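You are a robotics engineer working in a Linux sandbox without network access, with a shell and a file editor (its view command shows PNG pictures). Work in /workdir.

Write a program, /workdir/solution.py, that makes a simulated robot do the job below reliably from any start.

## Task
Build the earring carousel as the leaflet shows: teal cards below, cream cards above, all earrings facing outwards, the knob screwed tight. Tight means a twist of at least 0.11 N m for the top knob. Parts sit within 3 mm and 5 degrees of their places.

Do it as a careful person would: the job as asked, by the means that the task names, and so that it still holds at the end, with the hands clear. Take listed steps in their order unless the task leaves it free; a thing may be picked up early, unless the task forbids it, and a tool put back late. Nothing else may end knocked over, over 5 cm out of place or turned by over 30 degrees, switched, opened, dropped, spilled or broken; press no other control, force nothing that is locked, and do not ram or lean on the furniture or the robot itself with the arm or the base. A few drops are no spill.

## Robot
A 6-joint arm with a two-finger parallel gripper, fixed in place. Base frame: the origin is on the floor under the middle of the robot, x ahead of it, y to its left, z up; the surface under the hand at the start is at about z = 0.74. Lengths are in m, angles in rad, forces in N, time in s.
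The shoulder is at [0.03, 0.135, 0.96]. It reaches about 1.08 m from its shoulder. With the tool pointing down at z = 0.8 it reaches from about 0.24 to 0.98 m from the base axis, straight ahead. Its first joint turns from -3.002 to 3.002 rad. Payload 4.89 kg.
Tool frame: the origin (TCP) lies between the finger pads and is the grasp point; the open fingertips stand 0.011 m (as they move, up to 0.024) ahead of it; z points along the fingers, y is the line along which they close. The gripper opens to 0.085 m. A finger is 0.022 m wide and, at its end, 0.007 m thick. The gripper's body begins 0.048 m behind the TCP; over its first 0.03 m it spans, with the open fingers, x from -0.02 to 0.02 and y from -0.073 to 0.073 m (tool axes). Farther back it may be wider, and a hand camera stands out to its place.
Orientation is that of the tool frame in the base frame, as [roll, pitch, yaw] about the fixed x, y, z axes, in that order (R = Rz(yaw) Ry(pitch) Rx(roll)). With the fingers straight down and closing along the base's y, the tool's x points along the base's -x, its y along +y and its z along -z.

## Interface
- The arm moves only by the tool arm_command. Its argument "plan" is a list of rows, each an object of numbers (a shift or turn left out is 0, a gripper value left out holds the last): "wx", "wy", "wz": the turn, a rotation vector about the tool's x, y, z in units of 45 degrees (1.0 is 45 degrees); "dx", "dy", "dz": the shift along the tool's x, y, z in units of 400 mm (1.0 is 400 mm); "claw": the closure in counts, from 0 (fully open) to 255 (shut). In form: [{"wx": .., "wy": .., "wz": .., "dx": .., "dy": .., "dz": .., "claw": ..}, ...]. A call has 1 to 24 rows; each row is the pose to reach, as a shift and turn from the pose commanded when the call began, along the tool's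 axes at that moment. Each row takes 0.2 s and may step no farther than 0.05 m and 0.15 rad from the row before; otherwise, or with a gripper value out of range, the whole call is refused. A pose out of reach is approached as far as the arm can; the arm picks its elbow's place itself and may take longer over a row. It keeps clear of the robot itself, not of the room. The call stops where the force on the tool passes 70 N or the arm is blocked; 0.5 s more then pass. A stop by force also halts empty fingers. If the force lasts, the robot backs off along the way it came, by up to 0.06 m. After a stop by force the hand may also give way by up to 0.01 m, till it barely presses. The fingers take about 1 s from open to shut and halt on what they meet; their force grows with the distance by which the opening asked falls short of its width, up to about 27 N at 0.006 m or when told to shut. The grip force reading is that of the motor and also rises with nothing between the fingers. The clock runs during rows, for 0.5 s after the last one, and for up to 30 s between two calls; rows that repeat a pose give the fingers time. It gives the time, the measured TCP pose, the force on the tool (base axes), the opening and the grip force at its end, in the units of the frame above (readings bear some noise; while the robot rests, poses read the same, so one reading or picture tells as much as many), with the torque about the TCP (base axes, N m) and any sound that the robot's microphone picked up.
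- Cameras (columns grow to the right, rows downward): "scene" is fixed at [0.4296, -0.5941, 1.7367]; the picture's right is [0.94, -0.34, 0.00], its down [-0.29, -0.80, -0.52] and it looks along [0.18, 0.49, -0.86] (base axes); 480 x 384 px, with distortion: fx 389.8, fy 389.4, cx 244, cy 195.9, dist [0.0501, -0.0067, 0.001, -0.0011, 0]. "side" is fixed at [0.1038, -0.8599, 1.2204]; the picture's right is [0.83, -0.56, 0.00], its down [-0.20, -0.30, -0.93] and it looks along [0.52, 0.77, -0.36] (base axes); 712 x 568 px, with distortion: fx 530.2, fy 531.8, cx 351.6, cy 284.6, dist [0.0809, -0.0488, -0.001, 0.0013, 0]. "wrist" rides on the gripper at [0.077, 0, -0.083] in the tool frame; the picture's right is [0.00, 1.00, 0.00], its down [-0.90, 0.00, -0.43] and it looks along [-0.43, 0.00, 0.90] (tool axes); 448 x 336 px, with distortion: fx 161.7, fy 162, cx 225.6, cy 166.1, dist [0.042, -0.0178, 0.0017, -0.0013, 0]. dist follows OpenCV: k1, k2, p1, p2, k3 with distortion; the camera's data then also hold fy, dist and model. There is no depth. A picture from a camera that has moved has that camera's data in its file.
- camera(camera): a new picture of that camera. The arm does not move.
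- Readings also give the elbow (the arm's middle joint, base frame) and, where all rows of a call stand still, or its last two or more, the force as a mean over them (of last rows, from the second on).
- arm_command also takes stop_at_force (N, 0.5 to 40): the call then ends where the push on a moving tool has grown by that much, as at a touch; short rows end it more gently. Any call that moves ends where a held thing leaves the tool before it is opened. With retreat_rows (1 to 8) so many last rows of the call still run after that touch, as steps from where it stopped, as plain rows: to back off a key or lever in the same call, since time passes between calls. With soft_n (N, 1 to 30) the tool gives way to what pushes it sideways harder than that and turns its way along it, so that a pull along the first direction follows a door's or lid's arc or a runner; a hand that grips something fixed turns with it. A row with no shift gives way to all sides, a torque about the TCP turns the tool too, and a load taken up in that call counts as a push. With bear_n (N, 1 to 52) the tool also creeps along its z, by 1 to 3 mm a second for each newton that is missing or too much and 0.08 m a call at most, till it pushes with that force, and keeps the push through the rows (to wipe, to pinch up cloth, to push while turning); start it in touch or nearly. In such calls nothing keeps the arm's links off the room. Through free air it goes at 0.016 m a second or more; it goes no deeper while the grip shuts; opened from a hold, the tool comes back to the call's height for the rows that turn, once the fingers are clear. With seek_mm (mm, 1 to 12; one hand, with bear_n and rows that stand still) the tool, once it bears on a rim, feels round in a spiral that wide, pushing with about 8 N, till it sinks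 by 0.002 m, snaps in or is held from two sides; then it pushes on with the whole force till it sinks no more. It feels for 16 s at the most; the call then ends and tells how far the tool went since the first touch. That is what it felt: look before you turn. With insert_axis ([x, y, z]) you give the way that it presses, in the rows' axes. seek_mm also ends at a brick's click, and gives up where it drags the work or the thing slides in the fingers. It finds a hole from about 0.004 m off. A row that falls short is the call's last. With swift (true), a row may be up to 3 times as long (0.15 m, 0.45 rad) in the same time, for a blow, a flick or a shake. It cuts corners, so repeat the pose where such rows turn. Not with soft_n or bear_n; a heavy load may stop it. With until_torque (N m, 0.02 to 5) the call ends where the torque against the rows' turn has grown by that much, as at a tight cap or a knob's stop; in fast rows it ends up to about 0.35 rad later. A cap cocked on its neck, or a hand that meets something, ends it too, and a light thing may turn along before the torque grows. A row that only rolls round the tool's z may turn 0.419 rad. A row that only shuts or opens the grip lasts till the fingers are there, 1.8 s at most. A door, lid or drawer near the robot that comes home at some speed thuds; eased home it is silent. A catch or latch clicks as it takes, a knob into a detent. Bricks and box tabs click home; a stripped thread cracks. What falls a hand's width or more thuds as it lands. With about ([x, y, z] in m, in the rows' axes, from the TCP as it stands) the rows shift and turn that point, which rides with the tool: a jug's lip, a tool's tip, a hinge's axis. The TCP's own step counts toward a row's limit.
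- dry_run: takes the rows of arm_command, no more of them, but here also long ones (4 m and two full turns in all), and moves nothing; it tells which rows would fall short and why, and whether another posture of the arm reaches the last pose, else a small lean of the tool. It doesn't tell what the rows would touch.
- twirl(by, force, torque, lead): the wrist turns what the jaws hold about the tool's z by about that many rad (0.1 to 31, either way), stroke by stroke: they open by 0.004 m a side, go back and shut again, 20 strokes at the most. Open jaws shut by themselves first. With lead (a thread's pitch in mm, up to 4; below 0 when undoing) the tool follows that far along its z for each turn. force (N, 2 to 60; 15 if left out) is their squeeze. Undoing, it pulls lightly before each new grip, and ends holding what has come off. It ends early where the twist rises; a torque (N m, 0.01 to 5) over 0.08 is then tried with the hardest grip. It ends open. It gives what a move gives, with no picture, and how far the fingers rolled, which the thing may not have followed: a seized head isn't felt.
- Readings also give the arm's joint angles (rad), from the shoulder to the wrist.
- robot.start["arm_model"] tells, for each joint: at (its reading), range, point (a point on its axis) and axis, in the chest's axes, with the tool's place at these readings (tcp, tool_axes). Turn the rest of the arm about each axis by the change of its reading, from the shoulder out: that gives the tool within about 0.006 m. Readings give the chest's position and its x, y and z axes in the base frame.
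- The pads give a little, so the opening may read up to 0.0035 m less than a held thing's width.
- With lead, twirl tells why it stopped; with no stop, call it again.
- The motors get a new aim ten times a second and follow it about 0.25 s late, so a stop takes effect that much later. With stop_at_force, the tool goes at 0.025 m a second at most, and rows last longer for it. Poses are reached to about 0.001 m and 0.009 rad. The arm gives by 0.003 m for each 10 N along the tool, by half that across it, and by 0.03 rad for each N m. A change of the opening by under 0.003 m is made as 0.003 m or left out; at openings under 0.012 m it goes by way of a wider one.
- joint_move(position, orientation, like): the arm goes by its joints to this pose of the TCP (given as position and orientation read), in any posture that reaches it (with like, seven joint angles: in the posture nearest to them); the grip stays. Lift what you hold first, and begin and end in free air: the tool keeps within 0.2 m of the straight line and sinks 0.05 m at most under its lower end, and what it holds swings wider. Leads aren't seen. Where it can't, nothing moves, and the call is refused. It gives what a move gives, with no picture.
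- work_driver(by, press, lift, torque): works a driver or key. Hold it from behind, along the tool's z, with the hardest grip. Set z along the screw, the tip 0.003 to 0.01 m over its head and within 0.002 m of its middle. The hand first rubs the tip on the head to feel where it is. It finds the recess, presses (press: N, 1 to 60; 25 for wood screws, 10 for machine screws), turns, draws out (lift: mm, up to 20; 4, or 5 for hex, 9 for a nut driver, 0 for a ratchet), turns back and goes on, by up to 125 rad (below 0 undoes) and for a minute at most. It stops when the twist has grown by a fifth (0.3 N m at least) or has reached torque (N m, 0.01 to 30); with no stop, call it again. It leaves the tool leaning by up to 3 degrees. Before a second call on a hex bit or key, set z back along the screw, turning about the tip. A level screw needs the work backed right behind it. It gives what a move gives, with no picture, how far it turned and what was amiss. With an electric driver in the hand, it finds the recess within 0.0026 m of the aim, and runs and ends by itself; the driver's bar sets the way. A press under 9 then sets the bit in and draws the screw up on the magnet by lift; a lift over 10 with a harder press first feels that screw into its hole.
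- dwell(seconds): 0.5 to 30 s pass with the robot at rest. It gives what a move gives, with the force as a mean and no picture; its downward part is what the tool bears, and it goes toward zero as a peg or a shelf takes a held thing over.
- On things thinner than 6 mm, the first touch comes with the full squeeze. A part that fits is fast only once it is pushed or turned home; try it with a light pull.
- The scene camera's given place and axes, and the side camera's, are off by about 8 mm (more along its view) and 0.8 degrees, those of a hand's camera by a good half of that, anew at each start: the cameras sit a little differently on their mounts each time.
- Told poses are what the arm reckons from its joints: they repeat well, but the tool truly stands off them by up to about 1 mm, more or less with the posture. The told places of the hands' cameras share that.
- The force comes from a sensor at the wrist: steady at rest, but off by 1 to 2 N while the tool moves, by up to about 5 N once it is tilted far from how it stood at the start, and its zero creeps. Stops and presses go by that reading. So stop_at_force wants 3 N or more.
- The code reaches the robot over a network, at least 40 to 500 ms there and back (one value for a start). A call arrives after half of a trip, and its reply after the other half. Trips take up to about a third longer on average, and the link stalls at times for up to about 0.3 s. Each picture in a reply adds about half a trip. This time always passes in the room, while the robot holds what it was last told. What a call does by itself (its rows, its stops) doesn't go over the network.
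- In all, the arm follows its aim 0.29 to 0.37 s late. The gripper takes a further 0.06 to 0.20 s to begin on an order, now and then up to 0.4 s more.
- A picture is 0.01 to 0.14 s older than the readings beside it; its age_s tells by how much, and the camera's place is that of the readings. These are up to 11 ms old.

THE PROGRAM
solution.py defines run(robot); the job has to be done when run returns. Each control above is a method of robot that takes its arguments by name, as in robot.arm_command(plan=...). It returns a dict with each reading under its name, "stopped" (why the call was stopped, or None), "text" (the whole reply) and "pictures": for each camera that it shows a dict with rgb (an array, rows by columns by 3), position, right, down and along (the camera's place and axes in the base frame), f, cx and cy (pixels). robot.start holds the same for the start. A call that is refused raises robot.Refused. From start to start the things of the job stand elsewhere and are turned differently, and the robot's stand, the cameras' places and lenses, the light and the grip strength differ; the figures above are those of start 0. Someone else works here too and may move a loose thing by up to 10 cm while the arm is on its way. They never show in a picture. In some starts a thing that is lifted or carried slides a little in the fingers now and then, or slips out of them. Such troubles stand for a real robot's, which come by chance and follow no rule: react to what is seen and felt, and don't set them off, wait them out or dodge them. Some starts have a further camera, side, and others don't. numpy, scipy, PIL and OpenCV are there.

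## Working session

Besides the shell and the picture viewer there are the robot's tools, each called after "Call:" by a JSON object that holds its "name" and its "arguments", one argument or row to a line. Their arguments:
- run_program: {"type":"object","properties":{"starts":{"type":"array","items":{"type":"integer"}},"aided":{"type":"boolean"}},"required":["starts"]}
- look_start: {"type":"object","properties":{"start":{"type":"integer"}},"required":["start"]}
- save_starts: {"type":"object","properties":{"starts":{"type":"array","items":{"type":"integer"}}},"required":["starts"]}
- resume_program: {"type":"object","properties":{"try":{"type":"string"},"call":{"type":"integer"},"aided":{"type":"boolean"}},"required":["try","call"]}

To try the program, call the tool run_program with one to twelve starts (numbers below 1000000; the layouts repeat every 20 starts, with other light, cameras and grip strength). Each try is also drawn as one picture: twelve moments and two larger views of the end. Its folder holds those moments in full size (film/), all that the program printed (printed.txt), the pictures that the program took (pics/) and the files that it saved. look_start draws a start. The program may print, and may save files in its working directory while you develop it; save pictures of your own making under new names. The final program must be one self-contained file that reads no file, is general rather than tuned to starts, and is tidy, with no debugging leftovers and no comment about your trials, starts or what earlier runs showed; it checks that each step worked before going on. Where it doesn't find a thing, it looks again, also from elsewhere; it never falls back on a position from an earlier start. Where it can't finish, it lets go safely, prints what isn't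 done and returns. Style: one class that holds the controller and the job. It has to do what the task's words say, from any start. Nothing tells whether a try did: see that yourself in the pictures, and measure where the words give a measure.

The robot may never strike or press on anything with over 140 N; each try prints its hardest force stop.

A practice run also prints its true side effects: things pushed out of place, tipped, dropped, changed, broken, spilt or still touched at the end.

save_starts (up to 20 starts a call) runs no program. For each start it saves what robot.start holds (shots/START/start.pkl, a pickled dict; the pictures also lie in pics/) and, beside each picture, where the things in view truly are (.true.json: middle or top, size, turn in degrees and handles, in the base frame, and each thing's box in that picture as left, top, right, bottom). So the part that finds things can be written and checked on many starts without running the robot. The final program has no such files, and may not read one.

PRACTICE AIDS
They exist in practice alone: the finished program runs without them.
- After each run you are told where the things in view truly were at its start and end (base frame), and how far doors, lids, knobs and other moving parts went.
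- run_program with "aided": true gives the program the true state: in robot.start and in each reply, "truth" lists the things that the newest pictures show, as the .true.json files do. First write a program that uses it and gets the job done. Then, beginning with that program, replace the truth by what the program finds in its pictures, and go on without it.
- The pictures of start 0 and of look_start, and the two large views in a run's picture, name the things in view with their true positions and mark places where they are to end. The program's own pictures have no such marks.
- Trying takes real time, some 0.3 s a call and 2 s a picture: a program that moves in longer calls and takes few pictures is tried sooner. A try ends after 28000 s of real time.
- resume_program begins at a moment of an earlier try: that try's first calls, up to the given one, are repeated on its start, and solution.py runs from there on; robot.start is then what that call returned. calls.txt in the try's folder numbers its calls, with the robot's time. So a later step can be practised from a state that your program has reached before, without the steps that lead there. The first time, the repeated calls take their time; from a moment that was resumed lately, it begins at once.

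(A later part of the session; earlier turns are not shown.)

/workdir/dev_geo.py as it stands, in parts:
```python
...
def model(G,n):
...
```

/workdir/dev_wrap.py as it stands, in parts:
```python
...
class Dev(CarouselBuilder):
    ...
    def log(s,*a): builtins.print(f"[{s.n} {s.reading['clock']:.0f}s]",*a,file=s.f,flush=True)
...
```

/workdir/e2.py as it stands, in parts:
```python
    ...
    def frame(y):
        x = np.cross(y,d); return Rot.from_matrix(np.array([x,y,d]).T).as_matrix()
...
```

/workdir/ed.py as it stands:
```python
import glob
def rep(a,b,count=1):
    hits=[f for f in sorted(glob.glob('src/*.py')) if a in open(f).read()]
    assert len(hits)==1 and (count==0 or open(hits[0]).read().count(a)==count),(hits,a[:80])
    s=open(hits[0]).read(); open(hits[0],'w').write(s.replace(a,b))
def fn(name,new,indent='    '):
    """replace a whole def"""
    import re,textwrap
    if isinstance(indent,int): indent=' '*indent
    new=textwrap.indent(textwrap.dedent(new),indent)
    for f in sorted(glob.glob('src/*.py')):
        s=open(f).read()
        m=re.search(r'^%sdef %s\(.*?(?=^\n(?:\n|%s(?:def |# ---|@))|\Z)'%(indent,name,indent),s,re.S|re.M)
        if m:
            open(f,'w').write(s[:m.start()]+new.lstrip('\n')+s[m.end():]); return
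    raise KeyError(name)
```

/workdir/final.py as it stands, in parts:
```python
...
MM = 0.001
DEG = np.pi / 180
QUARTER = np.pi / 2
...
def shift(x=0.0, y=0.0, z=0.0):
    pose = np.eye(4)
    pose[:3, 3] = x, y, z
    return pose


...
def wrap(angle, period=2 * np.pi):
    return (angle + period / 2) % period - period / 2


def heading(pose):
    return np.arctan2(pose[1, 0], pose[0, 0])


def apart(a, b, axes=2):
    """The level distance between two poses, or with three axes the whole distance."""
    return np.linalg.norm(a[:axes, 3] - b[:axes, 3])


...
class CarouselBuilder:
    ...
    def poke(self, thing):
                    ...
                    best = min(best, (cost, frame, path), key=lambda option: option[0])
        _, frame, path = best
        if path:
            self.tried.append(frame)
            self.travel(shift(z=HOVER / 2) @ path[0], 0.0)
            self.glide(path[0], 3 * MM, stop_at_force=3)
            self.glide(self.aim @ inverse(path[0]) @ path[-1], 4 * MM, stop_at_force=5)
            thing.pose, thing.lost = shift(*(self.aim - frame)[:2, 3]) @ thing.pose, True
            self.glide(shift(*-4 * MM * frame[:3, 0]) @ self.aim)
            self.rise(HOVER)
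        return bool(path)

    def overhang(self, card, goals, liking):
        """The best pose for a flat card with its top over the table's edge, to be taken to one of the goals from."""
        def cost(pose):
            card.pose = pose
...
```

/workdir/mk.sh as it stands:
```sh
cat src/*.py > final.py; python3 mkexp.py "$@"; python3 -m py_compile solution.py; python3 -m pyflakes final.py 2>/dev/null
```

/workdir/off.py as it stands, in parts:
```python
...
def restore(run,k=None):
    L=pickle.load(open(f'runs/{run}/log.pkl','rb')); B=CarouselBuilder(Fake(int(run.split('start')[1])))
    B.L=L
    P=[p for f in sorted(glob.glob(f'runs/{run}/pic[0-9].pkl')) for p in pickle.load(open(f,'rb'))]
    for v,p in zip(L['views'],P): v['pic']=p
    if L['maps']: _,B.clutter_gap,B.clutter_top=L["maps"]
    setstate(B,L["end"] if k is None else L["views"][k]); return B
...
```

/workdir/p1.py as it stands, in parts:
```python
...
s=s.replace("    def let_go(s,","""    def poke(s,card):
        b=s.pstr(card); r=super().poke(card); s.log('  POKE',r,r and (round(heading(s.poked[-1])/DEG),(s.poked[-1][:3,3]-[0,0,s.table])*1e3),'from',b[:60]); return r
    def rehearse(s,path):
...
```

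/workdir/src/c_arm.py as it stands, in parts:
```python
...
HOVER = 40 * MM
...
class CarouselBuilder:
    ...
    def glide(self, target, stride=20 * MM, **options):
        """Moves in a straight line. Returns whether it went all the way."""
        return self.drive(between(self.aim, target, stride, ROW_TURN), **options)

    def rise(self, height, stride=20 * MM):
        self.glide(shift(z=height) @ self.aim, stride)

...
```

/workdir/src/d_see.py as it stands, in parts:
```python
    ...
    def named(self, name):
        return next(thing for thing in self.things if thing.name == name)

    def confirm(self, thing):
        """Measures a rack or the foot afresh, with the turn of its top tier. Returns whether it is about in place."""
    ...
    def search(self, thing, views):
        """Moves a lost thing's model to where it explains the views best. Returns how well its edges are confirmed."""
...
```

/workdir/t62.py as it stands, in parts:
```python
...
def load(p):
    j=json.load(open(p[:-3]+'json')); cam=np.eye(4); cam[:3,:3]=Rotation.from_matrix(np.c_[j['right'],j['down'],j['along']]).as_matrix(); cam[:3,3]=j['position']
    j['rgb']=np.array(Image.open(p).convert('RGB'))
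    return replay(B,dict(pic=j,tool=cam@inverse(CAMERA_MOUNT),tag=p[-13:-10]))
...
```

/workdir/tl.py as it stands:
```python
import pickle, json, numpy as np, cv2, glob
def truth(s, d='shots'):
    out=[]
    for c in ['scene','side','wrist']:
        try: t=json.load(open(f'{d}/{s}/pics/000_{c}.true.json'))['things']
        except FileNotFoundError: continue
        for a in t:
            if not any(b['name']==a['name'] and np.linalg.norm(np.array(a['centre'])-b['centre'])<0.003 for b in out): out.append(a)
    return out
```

```bash
cd /workdir; sed -i 's/s\.poked\[/s.tried[/g' dev_wrap.py; grep -h "seated spacer" runs/077*/log.txt | awk '{printf "%s ",$5}'; echo; sed -n '/STEP 10/,$p' runs/077_start215/log.txt | cut -c1-175 | head -32; echo; sed -n '/INJECT spacer/,$p' runs/077_start221/log.txt | grep -v "^ \|^Trace\|^Attr\|^$" | cut -c1-175 | head -36
```

```text
19/23 23/24 17/21 24/24 19/23 16/22 13/13 20/23 
[431 1016s] STEP 10 the knob
[431 1016s] PICK knob tilt 0 gyaw 67.5 roll -2.0 span 0.58 gaps [20. 20. 20. 20. 20. 12. 20.]
[434 1020s]   measure knob v [88] True 37/37 move [ 0.1 -0.5  0.   0.   0.  -0. ] err [0.1 0.1 0.3] yaw 0.0 tilt 0
[437 1024s]   measure knob v [88, 89] True 70/78 move [-0.5 -0.2  0.   0.   0.   0.3] err [-0.3 -0.1  0.3] yaw 0.0 tilt 0
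[442 1032s]   hold CHANGED 28 knob v 90 11/48 move [ 0.   0.7 -4.8 -0.  -0.   1. ] err [-0.4 -0.8  0.2] yaw 0.0 tilt 0
[442 1032s]   picked w 0.0256 err [-0.4 -0.8  0.2] yaw 0.0 tilt 0
[442 1032s]   ENTER roll -1.6 gaps [20.  14.1 20.  20.  20.  20.  20. ] held err [-0.4 -0.8  0.2] yaw 0.0 tilt 0
[443 1032s]    INJECT knob row 13 of 18
[444 1032s]    STOP [] row 0: the held thing left the tool [0.614, -0.0737, 0.9905] [-0.1, -0.5, -0.7] 0.0 
[445 1032s]    SLIDE knob world [  0.5 -30.8 -81.2] tilt 0.0 -> 31.0 at [0.615, -0.104, 0.89] after 10.1 w 0.0
[445 1040s] PRINT Setback at the knob: the arm stopped in row 0: the held thing left the tool.
[450 1047s]   LOST ['knob'] v 91
[450 1047s]   search knob [91] 0.28 at [ 614.2 -104.7  148.9] lean 0 x_up 0.00 top 0 base None err [-0.8 -0.7 -0.8] yaw 0.0 tilt 31 cpu 0.8
[453 1053s]   search knob [91, 92] 0.31 at [ 614.4 -104.   147.7] lean 0 x_up 0.00 top 0 base None err [-0.6  0.  -2. ] yaw 0.0 tilt 31 cpu 1.3
[457 1064s]   search knob [91, 92, 93] 0.28 at [ 614.6 -104.   147.2] lean 0 x_up 0.00 top 0 base None err [-0.4  0.  -2.5] yaw 0.0 tilt 31 cpu 1.8
[460 1071s]   search knob [91, 92, 93, 94] 0.28 at [ 614.5 -103.1  149.5] lean 0 x_up 0.00 top 0 base None err [-0.5  0.9 -0.2] yaw 0.0 tilt 31 cpu 2.3
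[487 1116s]   search knob [91, 92, 93, 94, 95, 96, 97, 98, 99, 100, 101, 102, 103] 0.37 at [ 614.4 -104.1  149.1] lean 0 x_up 0.00 top 0 base None err [-0.6 -0.1 -0.7] yaw 0.0
[490 1133s]   search knob [91, 92, 93, 94, 95, 96, 97, 98, 99, 100, 101, 102, 103, 104] 0.24 at [ 613.7 -103.9  151.1] lean 0 x_up 0.00 top 0 base None err [-1.3  0.1  1.3] ya
[493 1144s]   search knob [91, 92, 93, 94, 95, 96, 97, 98, 99, 100, 101, 102, 103, 104, 105] 0.23 at [ 613.6 -103.9  151. ] lean 0 x_up 0.00 top 0 base None err [-1.4  0.1  1.
[497 1161s]   search knob [91, 92, 93, 94, 95, 96, 97, 98, 99, 100, 101, 102, 103, 104, 105, 106] 0.19 at [ 614.3 -104.1  151.1] lean 0 x_up 0.00 top 0 base None err [-0.7 -0.
[524 1209s]   search knob [91, 92, 93, 94, 95, 96, 97, 98, 99, 100, 101, 102, 103, 104, 105, 106, 107, 108, 109, 110, 111, 112, 113, 114, 115] 0.0 at [613.5 -73.9   8.2] lean 
[527 1230s]   search knob [91, 92, 93, 94, 95, 96, 97, 98, 99, 100, 101, 102, 103, 104, 105, 106, 107, 108, 109, 110, 111, 112, 113, 114, 115, 116] 0.0 at [613.5 -73.9   8.2] 
[530 1248s]   search knob [91, 92, 93, 94, 95, 96, 97, 98, 99, 100, 101, 102, 103, 104, 105, 106, 107, 108, 109, 110, 111, 112, 113, 114, 115, 116, 117] 0.0 at [613.5 -73.9   
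[533 1265s]   search knob [91, 92, 93, 94, 95, 96, 97, 98, 99, 100, 101, 102, 103, 104, 105, 106, 107, 108, 109, 110, 111, 112, 113, 114, 115, 116, 117, 118] 0.34 at [ 614.5 -
[533 1265s] PRINT Setback at the knob: the knob is nowhere to be seen.
[538 1285s]   search knob [119] 0.0 at [ 382.7 -607.2   12.4] lean 90 x_up -1.00 top -178 base None err [-232.3 -503.2 -137.3] yaw 0.0 tilt 31 cpu 0.7
[541 1292s]   search knob [119, 120] 0.0 at [613.5 -73.9   8.2] lean 0 x_up 0.00 top 0 base None err [  -1.5   30.1 -141.5] yaw 0.0 tilt 31 cpu 1.2
[544 1298s]   search knob [119, 120, 121] 0.0 at [613.5 -73.9   8.2] lean 0 x_up 0.00 top 0 base None err [  -1.5   30.1 -141.5] yaw 0.0 tilt 31 cpu 1.6
[547 1306s]   search knob [119, 120, 121, 122] 0.0 at [613.5 -73.9   8.2] lean 0 x_up 0.00 top 0 base None err [  -1.5   30.1 -141.5] yaw 0.0 tilt 31 cpu 2.1
[577 1351s]   search knob [119, 120, 121, 122, 123, 124, 125, 126, 127, 128, 129, 130, 131, 132] 0.0 at [613.5 -73.9   8.2] lean 0 x_up 0.00 top 0 base None err [  -1.5   30.1
[580 1368s]   search knob [119, 120, 121, 122, 123, 124, 125, 126, 127, 128, 129, 130, 131, 132, 133] 0.0 at [613.5 -73.9   8.2] lean 0 x_up 0.00 top 0 base None err [  -1.5  
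[583 1380s]   search knob [119, 120, 121, 122, 123, 124, 125, 126, 127, 128, 129, 130, 131, 132, 133, 134] 0.0 at [613.5 -73.9   8.2] lean 0 x_up 0.00 top 0 base None err [  -

[215 413s]    INJECT spacer row 16 of 21
[216 413s]    STOP [] row 0: the held thing left the tool [0.517, -0.2068, 1.0277] [-0.2, -1.1, 0.7] 0.0 
[217 413s]    SLIDE spacer world [  20.2   56.3 -216.4] tilt 0.0 -> 90.0 at [0.543, -0.145, 0.783] after 9.1 w 0.0
[217 420s] PRINT Setback at the spacer: the arm stopped in row 0: the held thing left the tool.
[222 427s]   LOST ['spacer'] v 47
[222 427s]   search spacer [47] 0.55 at [ 557.7 -133.8   10.8] lean 90 x_up -1.00 top -99 base None err [ 14.7  11.2 -31.7] yaw 0.0 tilt 90 cpu 0.9
[225 432s]   search spacer [47, 48] 0.83 at [ 542.6 -144.3   39.8] lean 92 x_up -0.50 top -114 base None err [-0.4  0.7 -2.8] yaw 0.0 tilt 90 cpu 1.7
[225 432s]   LOCATED spacer at [ 542.6 -144.3   39.8] lean 88 x_up -0.50 top 66 base None err [-0.4  0.7 -2.8] yaw 0.0 tilt 90
[230 458s]    MOVED large tier [0.522, -0.201, 0.786] 20.0 0 -> [0.522, -0.202, 0.786] -6.0 0 tool [0.6034, -0.147, 0.8037]
[230 458s]    MOVED earring card [0.466, -0.223, 0.806] -69.0 0 -> [0.462, -0.196, 0.806] -95.0 0 tool [0.6034, -0.147, 0.8037]
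[230 458s]    MOVED earring card [0.502, -0.147, 0.806] -160.0 0 -> [0.527, -0.141, 0.806] 174.0 3 tool [0.6034, -0.147, 0.8037]
[230 458s]    MOVED earring card [0.543, -0.257, 0.806] 20.0 0 -> [0.516, -0.262, 0.806] -6.0 3 tool [0.6034, -0.147, 0.8037]
[232 466s] BUG Traceback (most recent call last):
[232 466s] PRINT Setback at the spacer: 'Dev' object has no attribute 'poked'.
[237 474s]   search spacer [49] 0.13 at [ 871.4 -595.9   26.7] lean 0 x_up 0.00 top 0 base None err [ 297.4 -429.9  -15.8] yaw 0.0 tilt 90 cpu 0.9
[241 484s]   search spacer [49, 50] 0.33 at [1114.5  209.7   26.7] lean 0 x_up 0.00 top 0 base None err [540.5 375.7 -15.8] yaw 0.0 tilt 90 cpu 1.5
[244 490s]   search spacer [49, 50, 51] 0.13 at [ 871.4 -595.6   26.7] lean 0 x_up 0.00 top 0 base None err [ 297.4 -429.6  -15.8] yaw 0.0 tilt 90 cpu 2.2
[247 498s]   search spacer [49, 50, 51, 52] 0.4 at [ 867.  -593.3   26.7] lean 0 x_up 0.00 top 0 base None err [ 293.  -427.3  -15.8] yaw 0.0 tilt 90 cpu 2.5
[250 505s]   search spacer [49, 50, 51, 52, 53] 0.17 at [ 826.4 -502.2   71.3] lean 55 x_up 0.66 top 64 base None err [ 252.4 -336.2   28.8] yaw 0.0 tilt 90 cpu 3.3
[254 518s]   search spacer [49, 50, 51, 52, 53, 54] 0.2 at [ 825.6 -502.6   72. ] lean 120 x_up -0.41 top -121 base None err [ 251.6 -336.6   29.4] yaw 0.0 tilt 90 cpu 3.6
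[257 527s]   search spacer [49, 50, 51, 52, 53, 54, 55] 0.5 at [1076.9  168.4   26.7] lean 0 x_up 0.00 top 0 base None err [502.9 334.4 -15.8] yaw 0.0 tilt 90 cpu 4.6
[261 541s]   search spacer [49, 50, 51, 52, 53, 54, 55, 56] 0.03 at [ 821.5 -504.7   66.2] lean 106 x_up -0.40 top -121 base None err [ 247.5 -338.7   23.7] yaw 0.0 tilt 90 cp
[288 577s]   search spacer [49, 50, 51, 52, 53, 54, 55, 56, 57, 58, 59, 60, 61, 62, 63, 64, 65] 0.01 at [ 825.1 -504.1   64.9] lean 67 x_up 0.44 top 84 base None err [ 251.1 -
[291 597s]   search spacer [49, 50, 51, 52, 53, 54, 55, 56, 57, 58, 59, 60, 61, 62, 63, 64, 65, 66] 0.04 at [ 825.7 -505.    67.2] lean 75 x_up 0.54 top 80 base None err [ 251
[295 618s]   search spacer [49, 50, 51, 52, 53, 54, 55, 56, 57, 58, 59, 60, 61, 62, 63, 64, 65, 66, 67] 0.02 at [ 826.9 -504.3   66.9] lean 70 x_up 0.56 top 73 base None err [
[298 633s]   search spacer [49, 50, 51, 52, 53, 54, 55, 56, 57, 58, 59, 60, 61, 62, 63, 64, 65, 66, 67, 68] 0.05 at [ 826.1 -504.9   66.2] lean 74 x_up 0.49 top 81 base None e
[298 633s] PRINT Setback at the spacer: the spacer is nowhere to be seen.
[303 652s]   search spacer [69] 0.2 at [ 862.4 -581.1   26.7] lean 0 x_up 0.00 top 0 base None err [ 288.4 -415.1  -15.8] yaw 0.0 tilt 90 cpu 0.8
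[306 657s]   search spacer [69, 70] 0.61 at [ 597.3 -214.2   10.8] lean 90 x_up -1.00 top -157 base None err [ 23.3 -48.2 -31.7] yaw 0.0 tilt 90 cpu 1.5
[309 663s]   search spacer [69, 70, 71] 0.18 at [ 826.9 -502.4   72.7] lean 65 x_up 0.71 top 55 base None err [ 252.9 -336.4   30.1] yaw 0.0 tilt 90 cpu 2.3
[312 671s]   search spacer [69, 70, 71, 72] 0.11 at [ 827.2 -502.3   72.4] lean 120 x_up -0.43 top -117 base None err [ 253.2 -336.3   29.8] yaw 0.0 tilt 90 cpu 2.8
[339 707s]   search spacer [69, 70, 71, 72, 73, 74, 75, 76, 77, 78, 79, 80, 81] 0.0 at [ 610.8 -157.3   26.7] lean 0 x_up 0.00 top 0 base None err [ 36.8   8.7 -15.8] yaw 0.0 
[342 724s]   search spacer [69, 70, 71, 72, 73, 74, 75, 76, 77, 78, 79, 80, 81, 82] 0.16 at [ 827.4 -497.5   66.1] lean 64 x_up 0.45 top 67 base None err [ 253.4 -331.5   23.6
[346 741s]   search spacer [69, 70, 71, 72, 73, 74, 75, 76, 77, 78, 79, 80, 81, 82, 83] 0.13 at [ 829.6 -500.7   69.5] lean 67 x_up 0.53 top 66 base None err [ 255.6 -334.7   
[349 755s]   search spacer [69, 70, 71, 72, 73, 74, 75, 76, 77, 78, 79, 80, 81, 82, 83, 84] 0.09 at [ 827.3 -497.2   64.3] lean 65 x_up 0.50 top 72 base None err [ 253.3 -331.
[376 799s]   search spacer [69, 70, 71, 72, 73, 74, 75, 76, 77, 78, 79, 80, 81, 82, 83, 84, 85, 86, 87, 88, 89, 90, 91, 92, 93] 0.0 at [ 610.8 -157.3   26.7] lean 0 x_up 0.00 
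```

```bash
cd /workdir; sed -n '/INJECT large/,$p' runs/077_start222/log.txt | grep -v "^ \|^Trace\|^Attr\|^$\|search\|LOST" | cut -c1-185 | head -50
```

```text
[74 167s]    INJECT large tier row 13 of 18
[75 167s]    STOP [] row 0: the held thing left the tool [0.6379, -0.1488, 1.0133] [-1.6, 1.3, 0.7] 0.0 
[76 167s]    SLIDE large tier world [ -41.4  182.6 -234.2] tilt 0.0 -> 180.0 at [0.605, 0.033, 0.76] after 10.1 w 0.0
[76 175s] PRINT Setback at the large tier: the arm stopped in row 0: the held thing left the tool.
[90 207s]   LOCATED large tier at [605.1  33.1  19.6] lean 180 x_up -0.00 top 110 base None err [0.1 0.1 0.1] yaw 40.7 tilt 180
[96 229s] BUG Traceback (most recent call last):
[96 229s] PRINT Setback at the large tier: 'Dev' object has no attribute 'poked'.
[140 333s]   LOCATED large tier at [661.4 -22.3  21.1] lean 179 x_up -0.01 top 54 base None err [ 0.4 -0.3  1.6] yaw 24.3 tilt 180
[146 360s] BUG Traceback (most recent call last):
[146 360s] PRINT Setback at the large tier: 'Dev' object has no attribute 'poked'.
[170 429s]   LOCATED large tier at [716.2  33.1  55.8] lean 1 x_up -0.01 top -84 base None err [ 0.2 -0.9 36.3] yaw -33.9 tilt 180
[170 429s] PICK large tier tilt -30 gyaw 157.5 roll -0.4 span 0.69 gaps [20. 20. 20. 20. 20. 20. 20.]
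[179 450s] PRINT Setback at the large tier: the fingers did not close on the large tier.
[199 503s]   LOCATED large tier at [716.6  33.6  19.9] lean 179 x_up 0.01 top -60 base None err [ 0.6 -0.4  0.4] yaw -37.3 tilt 180
[205 526s] BUG Traceback (most recent call last):
[205 526s] PRINT Setback at the large tier: 'Dev' object has no attribute 'poked'.
[231 602s]   LOCATED large tier at [687.3 105.5  56.3] lean 1 x_up -0.00 top -35 base None 
[231 602s] PICK large tier tilt -16 gyaw 90.0 roll 0.4 span 0.6 gaps [20. 20. 20. 20. 20. 20. 20.]
[240 625s] PRINT Setback at the large tier: the fingers did not close on the large tier.
[287 736s]   LOCATED large tier at [687.8 104.8  52.6] lean 1 x_up -0.00 top -65 base None 
[287 736s] PICK large tier tilt 14 gyaw 67.5 roll 1.5 span 0.54 gaps [20. 20. 20. 20. 20. 20. 20.]
[296 763s] PRINT Setback at the large tier: the fingers did not close on the large tier.
[320 831s]   LOCATED large tier at [687.3 105.5  54.4] lean 0 x_up 0.00 top 7 base None 
[320 831s] PICK large tier tilt -15 gyaw -157.5 roll 0.9 span 0.56 gaps [20. 20. 20. 20. 20. 20. 20.]
[329 852s] PRINT Setback at the large tier: the fingers did not close on the large tier.
[329 852s] STEP 3 clearing the hand
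[331 855s] PRINT Not done: the large tier, teal card 1, teal card 2, teal card 3, teal card 4, the spacer, the check of the teal cards, the small tier, the knob, cream card 1, cream car
[331 855s] real 1222 cpu 399 pics 82
```

```bash
cd /workdir; cat > t69.py <<'E'
import glob,re,pickle,numpy as np,collections
R=[];n=0;seen=set()
for f in sorted(glob.glob('runs/0[4-7]*/log.txt')):
    if f<'runs/048': continue
    T=open(f).read(); L=T.split('\n'); 
    if 'STEP 0' not in T: continue
    n+=1
    foot=pickle.load(open(f[:-7]+'log.pkl','rb'))['end']['things'][0][1][:3,3] if glob.glob(f[:-7]+'log.pkl') else None
    for i,l in enumerate(L):
        m=re.search(r'STOP .*row (\d+): the held thing left the tool; the \[(.*?)\]',l)
        if m and foot is not None:
            p=np.array(eval(m[2])); name=next(re.search(r'PICK (.*) tilt',x)[1] for x in L[i::-1] if 'PICK' in x)
            key=(f.split('start')[1],name,tuple(p.round(1)))
            if key in seen: continue
            seen.add(key); R.append((name,np.linalg.norm((p-foot)[:2]),p[2],f[5:-8]))
print(n,len(R))
for name in sorted({r[0] for r in R}):
    r=[x for x in R if x[0]==name]; print(name,len(r),'near foot (<11cm):',[(x[3],round(x[1]*100),round(x[2],2)) for x in r if x[1]<.11])
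E
python3 t69.py | sed 's/np.float64//g'
```

```text
Traceback (most recent call last):
  File "/workdir/t69.py", line 8, in <module>
    foot=pickle.load(open(f[:-7]+'log.pkl','rb'))['end']['things'][0][1][:3,3] if glob.glob(f[:-7]+'log.pkl') else None
         ~~~~~~~~~~~~~~~~~~~~~~~~~~~~~~~~~~~~~~~~~~~~~~~~~~~~~~~~~^^^
IndexError: list index out of range
```

```bash
cd /workdir; sed -i "s/if 'STEP 0' not in T: continue/if 'STEP 0' not in T or 'STEP 2' not in T: continue/" t69.py; python3 t69.py | sed 's/np.float64//g'
```

```text
90 28
cream card 16 near foot (<11cm): [('057_start146', 10, (0.98)), ('057_start147', 11, (0.95))]
ring 2 near foot (<11cm): []
small tier 1 near foot (<11cm): []
teal card 9 near foot (<11cm): [('057_start149', 9, (0.88)), ('065_start166', 7, (0.88))]
```

```bash
cd /workdir; cat > e16.py <<'E'
exec(open('ed.py').read())
rep('''            self.glide(shift(*-4 * MM * frame[:3, 0]) @ self.aim)
            self.rise(HOVER)
''','''            self.glide(shift(*-4 * MM * frame[:3, 0]) @ self.aim)
            self.rise(HOVER)
            foot = self.named("foot")
            if apart(frame, foot.pose) < foot.model.radius + HOVER:
                # The tiers turn at the lightest touch.
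                self.confirm(foot)
''')
E
python3 e16.py; sh mk.sh "dict(limit=420,steps=2)" 077_start221:47:7
```

```text
077_start221:47:7 view 47 call 222 skip 7
```

Call:
{"name": "resume_program", "arguments": {
  "try": "077_start221",
  "call": 222,
  "aided": true
}}

```text
start 221: the program ran to its end; ended at 1510 s after 421 calls; force stops 0; side effects: none; picture: runs/078_start221/film.png
truly, at the start (base frame, m): carousel foot middle [0.522, -0.202, 0.842], turned 178.0 degrees; bearing ring middle [0.617, 0.223, 0.745], turned 160.0 degrees; spacer tube middle [0.598, 0.156, 0.767], turned -3.0 degrees; large tier middle [0.545, 0.011, 0.76], turned 19.0 degrees; earring card middle [0.684, 0.153, 0.782], turned -89.0 degrees; earring card middle [0.688, -0.051, 0.782], turned -89.0 degrees; earring card middle [0.743, -0.382, 0.782], turned -90.0 degrees; earring card middle [0.743, -0.45, 0.782], turned -90.0 degrees; small tier middle [0.613, -0.374, 0.775], turned -78.0 degrees; earring card middle [0.685, 0.085, 0.782], turned -89.0 degrees; earring card middle [0.69, -0.119, 0.782], turned -89.0 degrees; earring card middle [0.743, -0.314, 0.782], turned -90.0 degrees; earring card middle [0.743, -0.586, 0.782], turned -90.0 degrees; top knob middle [0.594, -0.634, 0.749], turned 8.0 degrees; earring card middle [0.687, 0.017, 0.782], turned -89.0 degrees; card rack middle [0.689, 0.017, 0.751], turned -89.0 degrees
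truly, at the end (base frame, m): carousel foot middle [0.522, -0.202, 0.842], turned 178.0 degrees; bearing ring middle [0.522, -0.202, 0.761], turned 135.0 degrees; spacer tube middle [0.576, -0.165, 0.783], turned -95.0 degrees; large tier middle [0.522, -0.202, 0.786], turned -4.0 degrees; earring card middle [0.582, -0.207, 0.806], turned 86.0 degrees; earring card middle [0.463, -0.198, 0.806], turned -94.0 degrees; earring card middle [0.525, -0.141, 0.806], turned 176.0 degrees; earring card middle [0.518, -0.262, 0.806], turned -4.0 degrees; small tier middle [0.613, -0.374, 0.775], turned -78.0 degrees; earring card middle [0.685, 0.085, 0.782], turned -89.0 degrees; earring card middle [0.69, -0.119, 0.782], turned -89.0 degrees; earring card middle [0.743, -0.314, 0.782], turned -90.0 degrees; earring card middle [0.743, -0.586, 0.782], turned -90.0 degrees; top knob middle [0.594, -0.634, 0.749], turned 8.0 degrees; card rack middle [0.745, -0.45, 0.751], turned -90.0 degrees; earring card middle [0.687, 0.017, 0.782], turned -89.0 degrees
Setback at the spacer: the spacer is nowhere to be seen.
Setback at the spacer: the spacer is nowhere to be seen.
Setback at the spacer: the spacer is nowhere to be seen.
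Setback at the spacer: the spacer is nowhere to be seen.
Setback at the spacer: the spacer is nowhere to be seen.
elf.robot.camera(camera="wrist")["pictures"]["wrist"])
                   ~~~~~~~~~~~~~~~~~^^^^^^^^^^^^^^^^
  File "solution.py", line 2133, in call
    if s.n>EXP.get('limit',700): raise SystemExit('call limit')
                                 ^^^^^^^^^^^^^^^^^^^^^^^^^^^^^^
SystemExit: call limit
```

```bash
cd /workdir; grep -v "^ \|search\|LOST\|MOVED earr" runs/078_start221/log.txt | cut -c1-175 | head -50
```

```text
[0 427s] STEP 7 the spacer
[6 435s]   LOCATED spacer at [ 543.  -145.3   45.8] lean 77 x_up -0.73 top -111 base None err [ 0.  -0.3  3.3] yaw 0.0 tilt 90
[11 460s]    MOVED large tier [0.522, -0.202, 0.786] 21.0 0 -> [0.522, -0.202, 0.786] -4.0 0 tool [0.6046, -0.1454, 0.8085]
[19 479s]   measure foot v [2, 3] True 141/313 move [-0.  -0.1  0.   0.   0.  -0. ] err [-0.6 -0.  -0. ] yaw 0.0 tilt 0
[19 479s]   measure foot v [2, 3] True 192/306 move [ 0.   0.1  0.   0.   0.  -0.2] err [-0.6  0.1 -0. ] yaw 0.0 tilt 0
[19 479s]   POKE True (-23, array([ 536.5, -132.1,   43.9])) from at [ 543.  -145.3   45.8] lean 77 x_up -0.73 top -111 base N
[106 694s] PRINT Setback at the spacer: the spacer is nowhere to be seen.
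[174 874s] PRINT Setback at the spacer: the spacer is nowhere to be seen.
[239 1042s] PRINT Setback at the spacer: the spacer is nowhere to be seen.
[327 1262s] PRINT Setback at the spacer: the spacer is nowhere to be seen.
[417 1490s] PRINT Setback at the spacer: the spacer is nowhere to be seen.
[421 1510s] Traceback (most recent call last):
SystemExit: call limit

[421 1510s] real 1031 cpu 527 pics 128
```

```bash
cd /workdir; python3 - <<'E'
from off import *
B=restore('078_start221',4); print('tier yaw',wrap(heading(B.named('large tier').pose),QUARTER)/DEG)
E
sh mk.sh; cp final.py solution.py; rm -rf src_079; cp -r src src_079; python3 -m py_compile solution.py; awk 'length>120' solution.py | wc -l; wc -l solution.py; head -32 solution.py; grep -n "open(\|pickle\|truth\|print(" solution.py; cat endchk.py
```

```text
tier yaw -4.054698598925638
0
2102 solution.py
"""Builds the earring carousel: ring, large tier, teal cards, spacer, small tier, knob, cream cards.

Every part is a set of convex prisms. The same models serve to measure the parts in the hand camera's
pictures, to plan grips and paths that touch nothing, and to check each step. Poses are 4 x 4 matrices.
A part's origin is the middle of its underside, and a card's earrings face along its x axis.
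"""
import re
from functools import lru_cache, partial
from itertools import product, takewhile
from types import SimpleNamespace

import cv2
import numpy as np
from scipy import ndimage, sparse
from scipy.spatial import ConvexHull, cKDTree
from scipy.spatial.distance import cdist
from scipy.spatial.transform import Rotation

MM = 0.001
DEG = np.pi / 180
QUARTER = np.pi / 2
DOWN = np.diag([-1.0, 1.0, -1.0, 1.0])


# ------------------------------------------------------------------------------------------------ poses

def shift(x=0.0, y=0.0, z=0.0):
    pose = np.eye(4)
    pose[:3, 3] = x, y, z
    return pose


2086:        print("Not done: " + ", ".join(name for name, _ in steps) if steps else "The carousel is built.")
2097:                print(f"Setback at {name}: {trouble}.")
import numpy as np,sys
# foot xy; large yaw; small yaw; 4 teal (x,y,yaw); 4 cream (x,y,yaw)
D={
183:((628,-1),-91,89,[(567,0,-91),(688,-1,89),(628,60,179),(627,-61,-1)],[(627,-44,-1),(629,42,179),(669,-2,89),(585,-1,-91)]),
184:((591,-166),90,1,[(591,-106,-180),(591,-227,0),(651,-167,90),(530,-167,-90)],[(590,-124,-179),(592,-209,1),(632,-166,91),(548,-167,-89)]),
185:((632,-101),-157,-157,[(688,-77,113),(576,-124,-67),(609,-45,-157),(656,-157,23)],[(616,-63,-157),(650,-140,23),(671,-85,113),(594,-118,-67)]),
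186:((585,-198),-92,178,[(587,-137,178),(583,-258,-2),(645,-200,88),(524,-195,-92)],[(626,-200,88),(583,-241,-2),(587,-156,178),(542,-197,-92)]),
187:((448,-451),137,-42,[(488,-408,137),(403,-411,-133),(492,-493,47),(406,-496,-43)],[(416,-422,-132),(476,-419,138),(478,-480,48),(419,-483,-42)]),
188:((640,-179),48,49,[(680,-134,138),(684,-220,48),(599,-224,-42),(595,-138,-132)],[(611,-210,-41),(671,-207,49),(667,-148,139),(608,-151,-131)]),
189:((607,-35),-112,-112,[(550,-13,-112),(662,-58,68),(583,-91,-22),(630,21,158)],[(590,-75,-22),(566,-20,-112),(621,3,158),(645,-52,68)]),
190:((607,173),-115,-116,[(632,227,155),(552,199,-115),(661,146,65),(581,117,-25)],[(569,192,-116),(589,134,-26),(625,211,154),(644,154,64)]),
191:((532,-56),113,113,[(588,-34,113),(508,-3,-157),(555,-113,23),(478,-80,-67)],[(548,-96,23),(571,-40,113),(516,-18,-157),(493,-73,-67)]),
192:((655,-44),-155,116,[(711,-19,115),(601,-70,-65),(680,-99,25),(631,11,-155)],[(638,-7,-154),(617,-63,-64),(693,-26,116),(674,-83,26)]),
193:((636,-115),-110,158,[(657,-58,160),(616,-172,-20),(693,-135,70),(579,-95,-110)],[(675,-130,68),(652,-75,158),(621,-152,-22),(597,-98,-112)]),
194:((649,-251),155,154,[(674,-197,155),(704,-277,65),(624,-307,-25),(594,-226,-115)],[(667,-213,154),(687,-269,64),(631,-290,-26),(611,-233,-116)]),
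}
for k,(c,a,b,T,C) in D.items():
    out=[]
    for G,ty in((T,a),(C,b)):
        r=[];s=[];y=[]
        for x0,y0,yaw in G:
            f=np.radians(yaw-90); d=np.array([x0,y0])-c
            r.append(d@[np.cos(f),np.sin(f)]); s.append(abs(d@[-np.sin(f),np.cos(f)])); y.append(abs((yaw-ty+45)%90-45))
        out.append(f'out {min(r):.0f}..{max(r):.0f} mm, aside<={max(s):.1f}, yaw<={max(y)}')
    print(k,'tiers',(a-b+45)%90-45,'|',*out,sep='  ')
```

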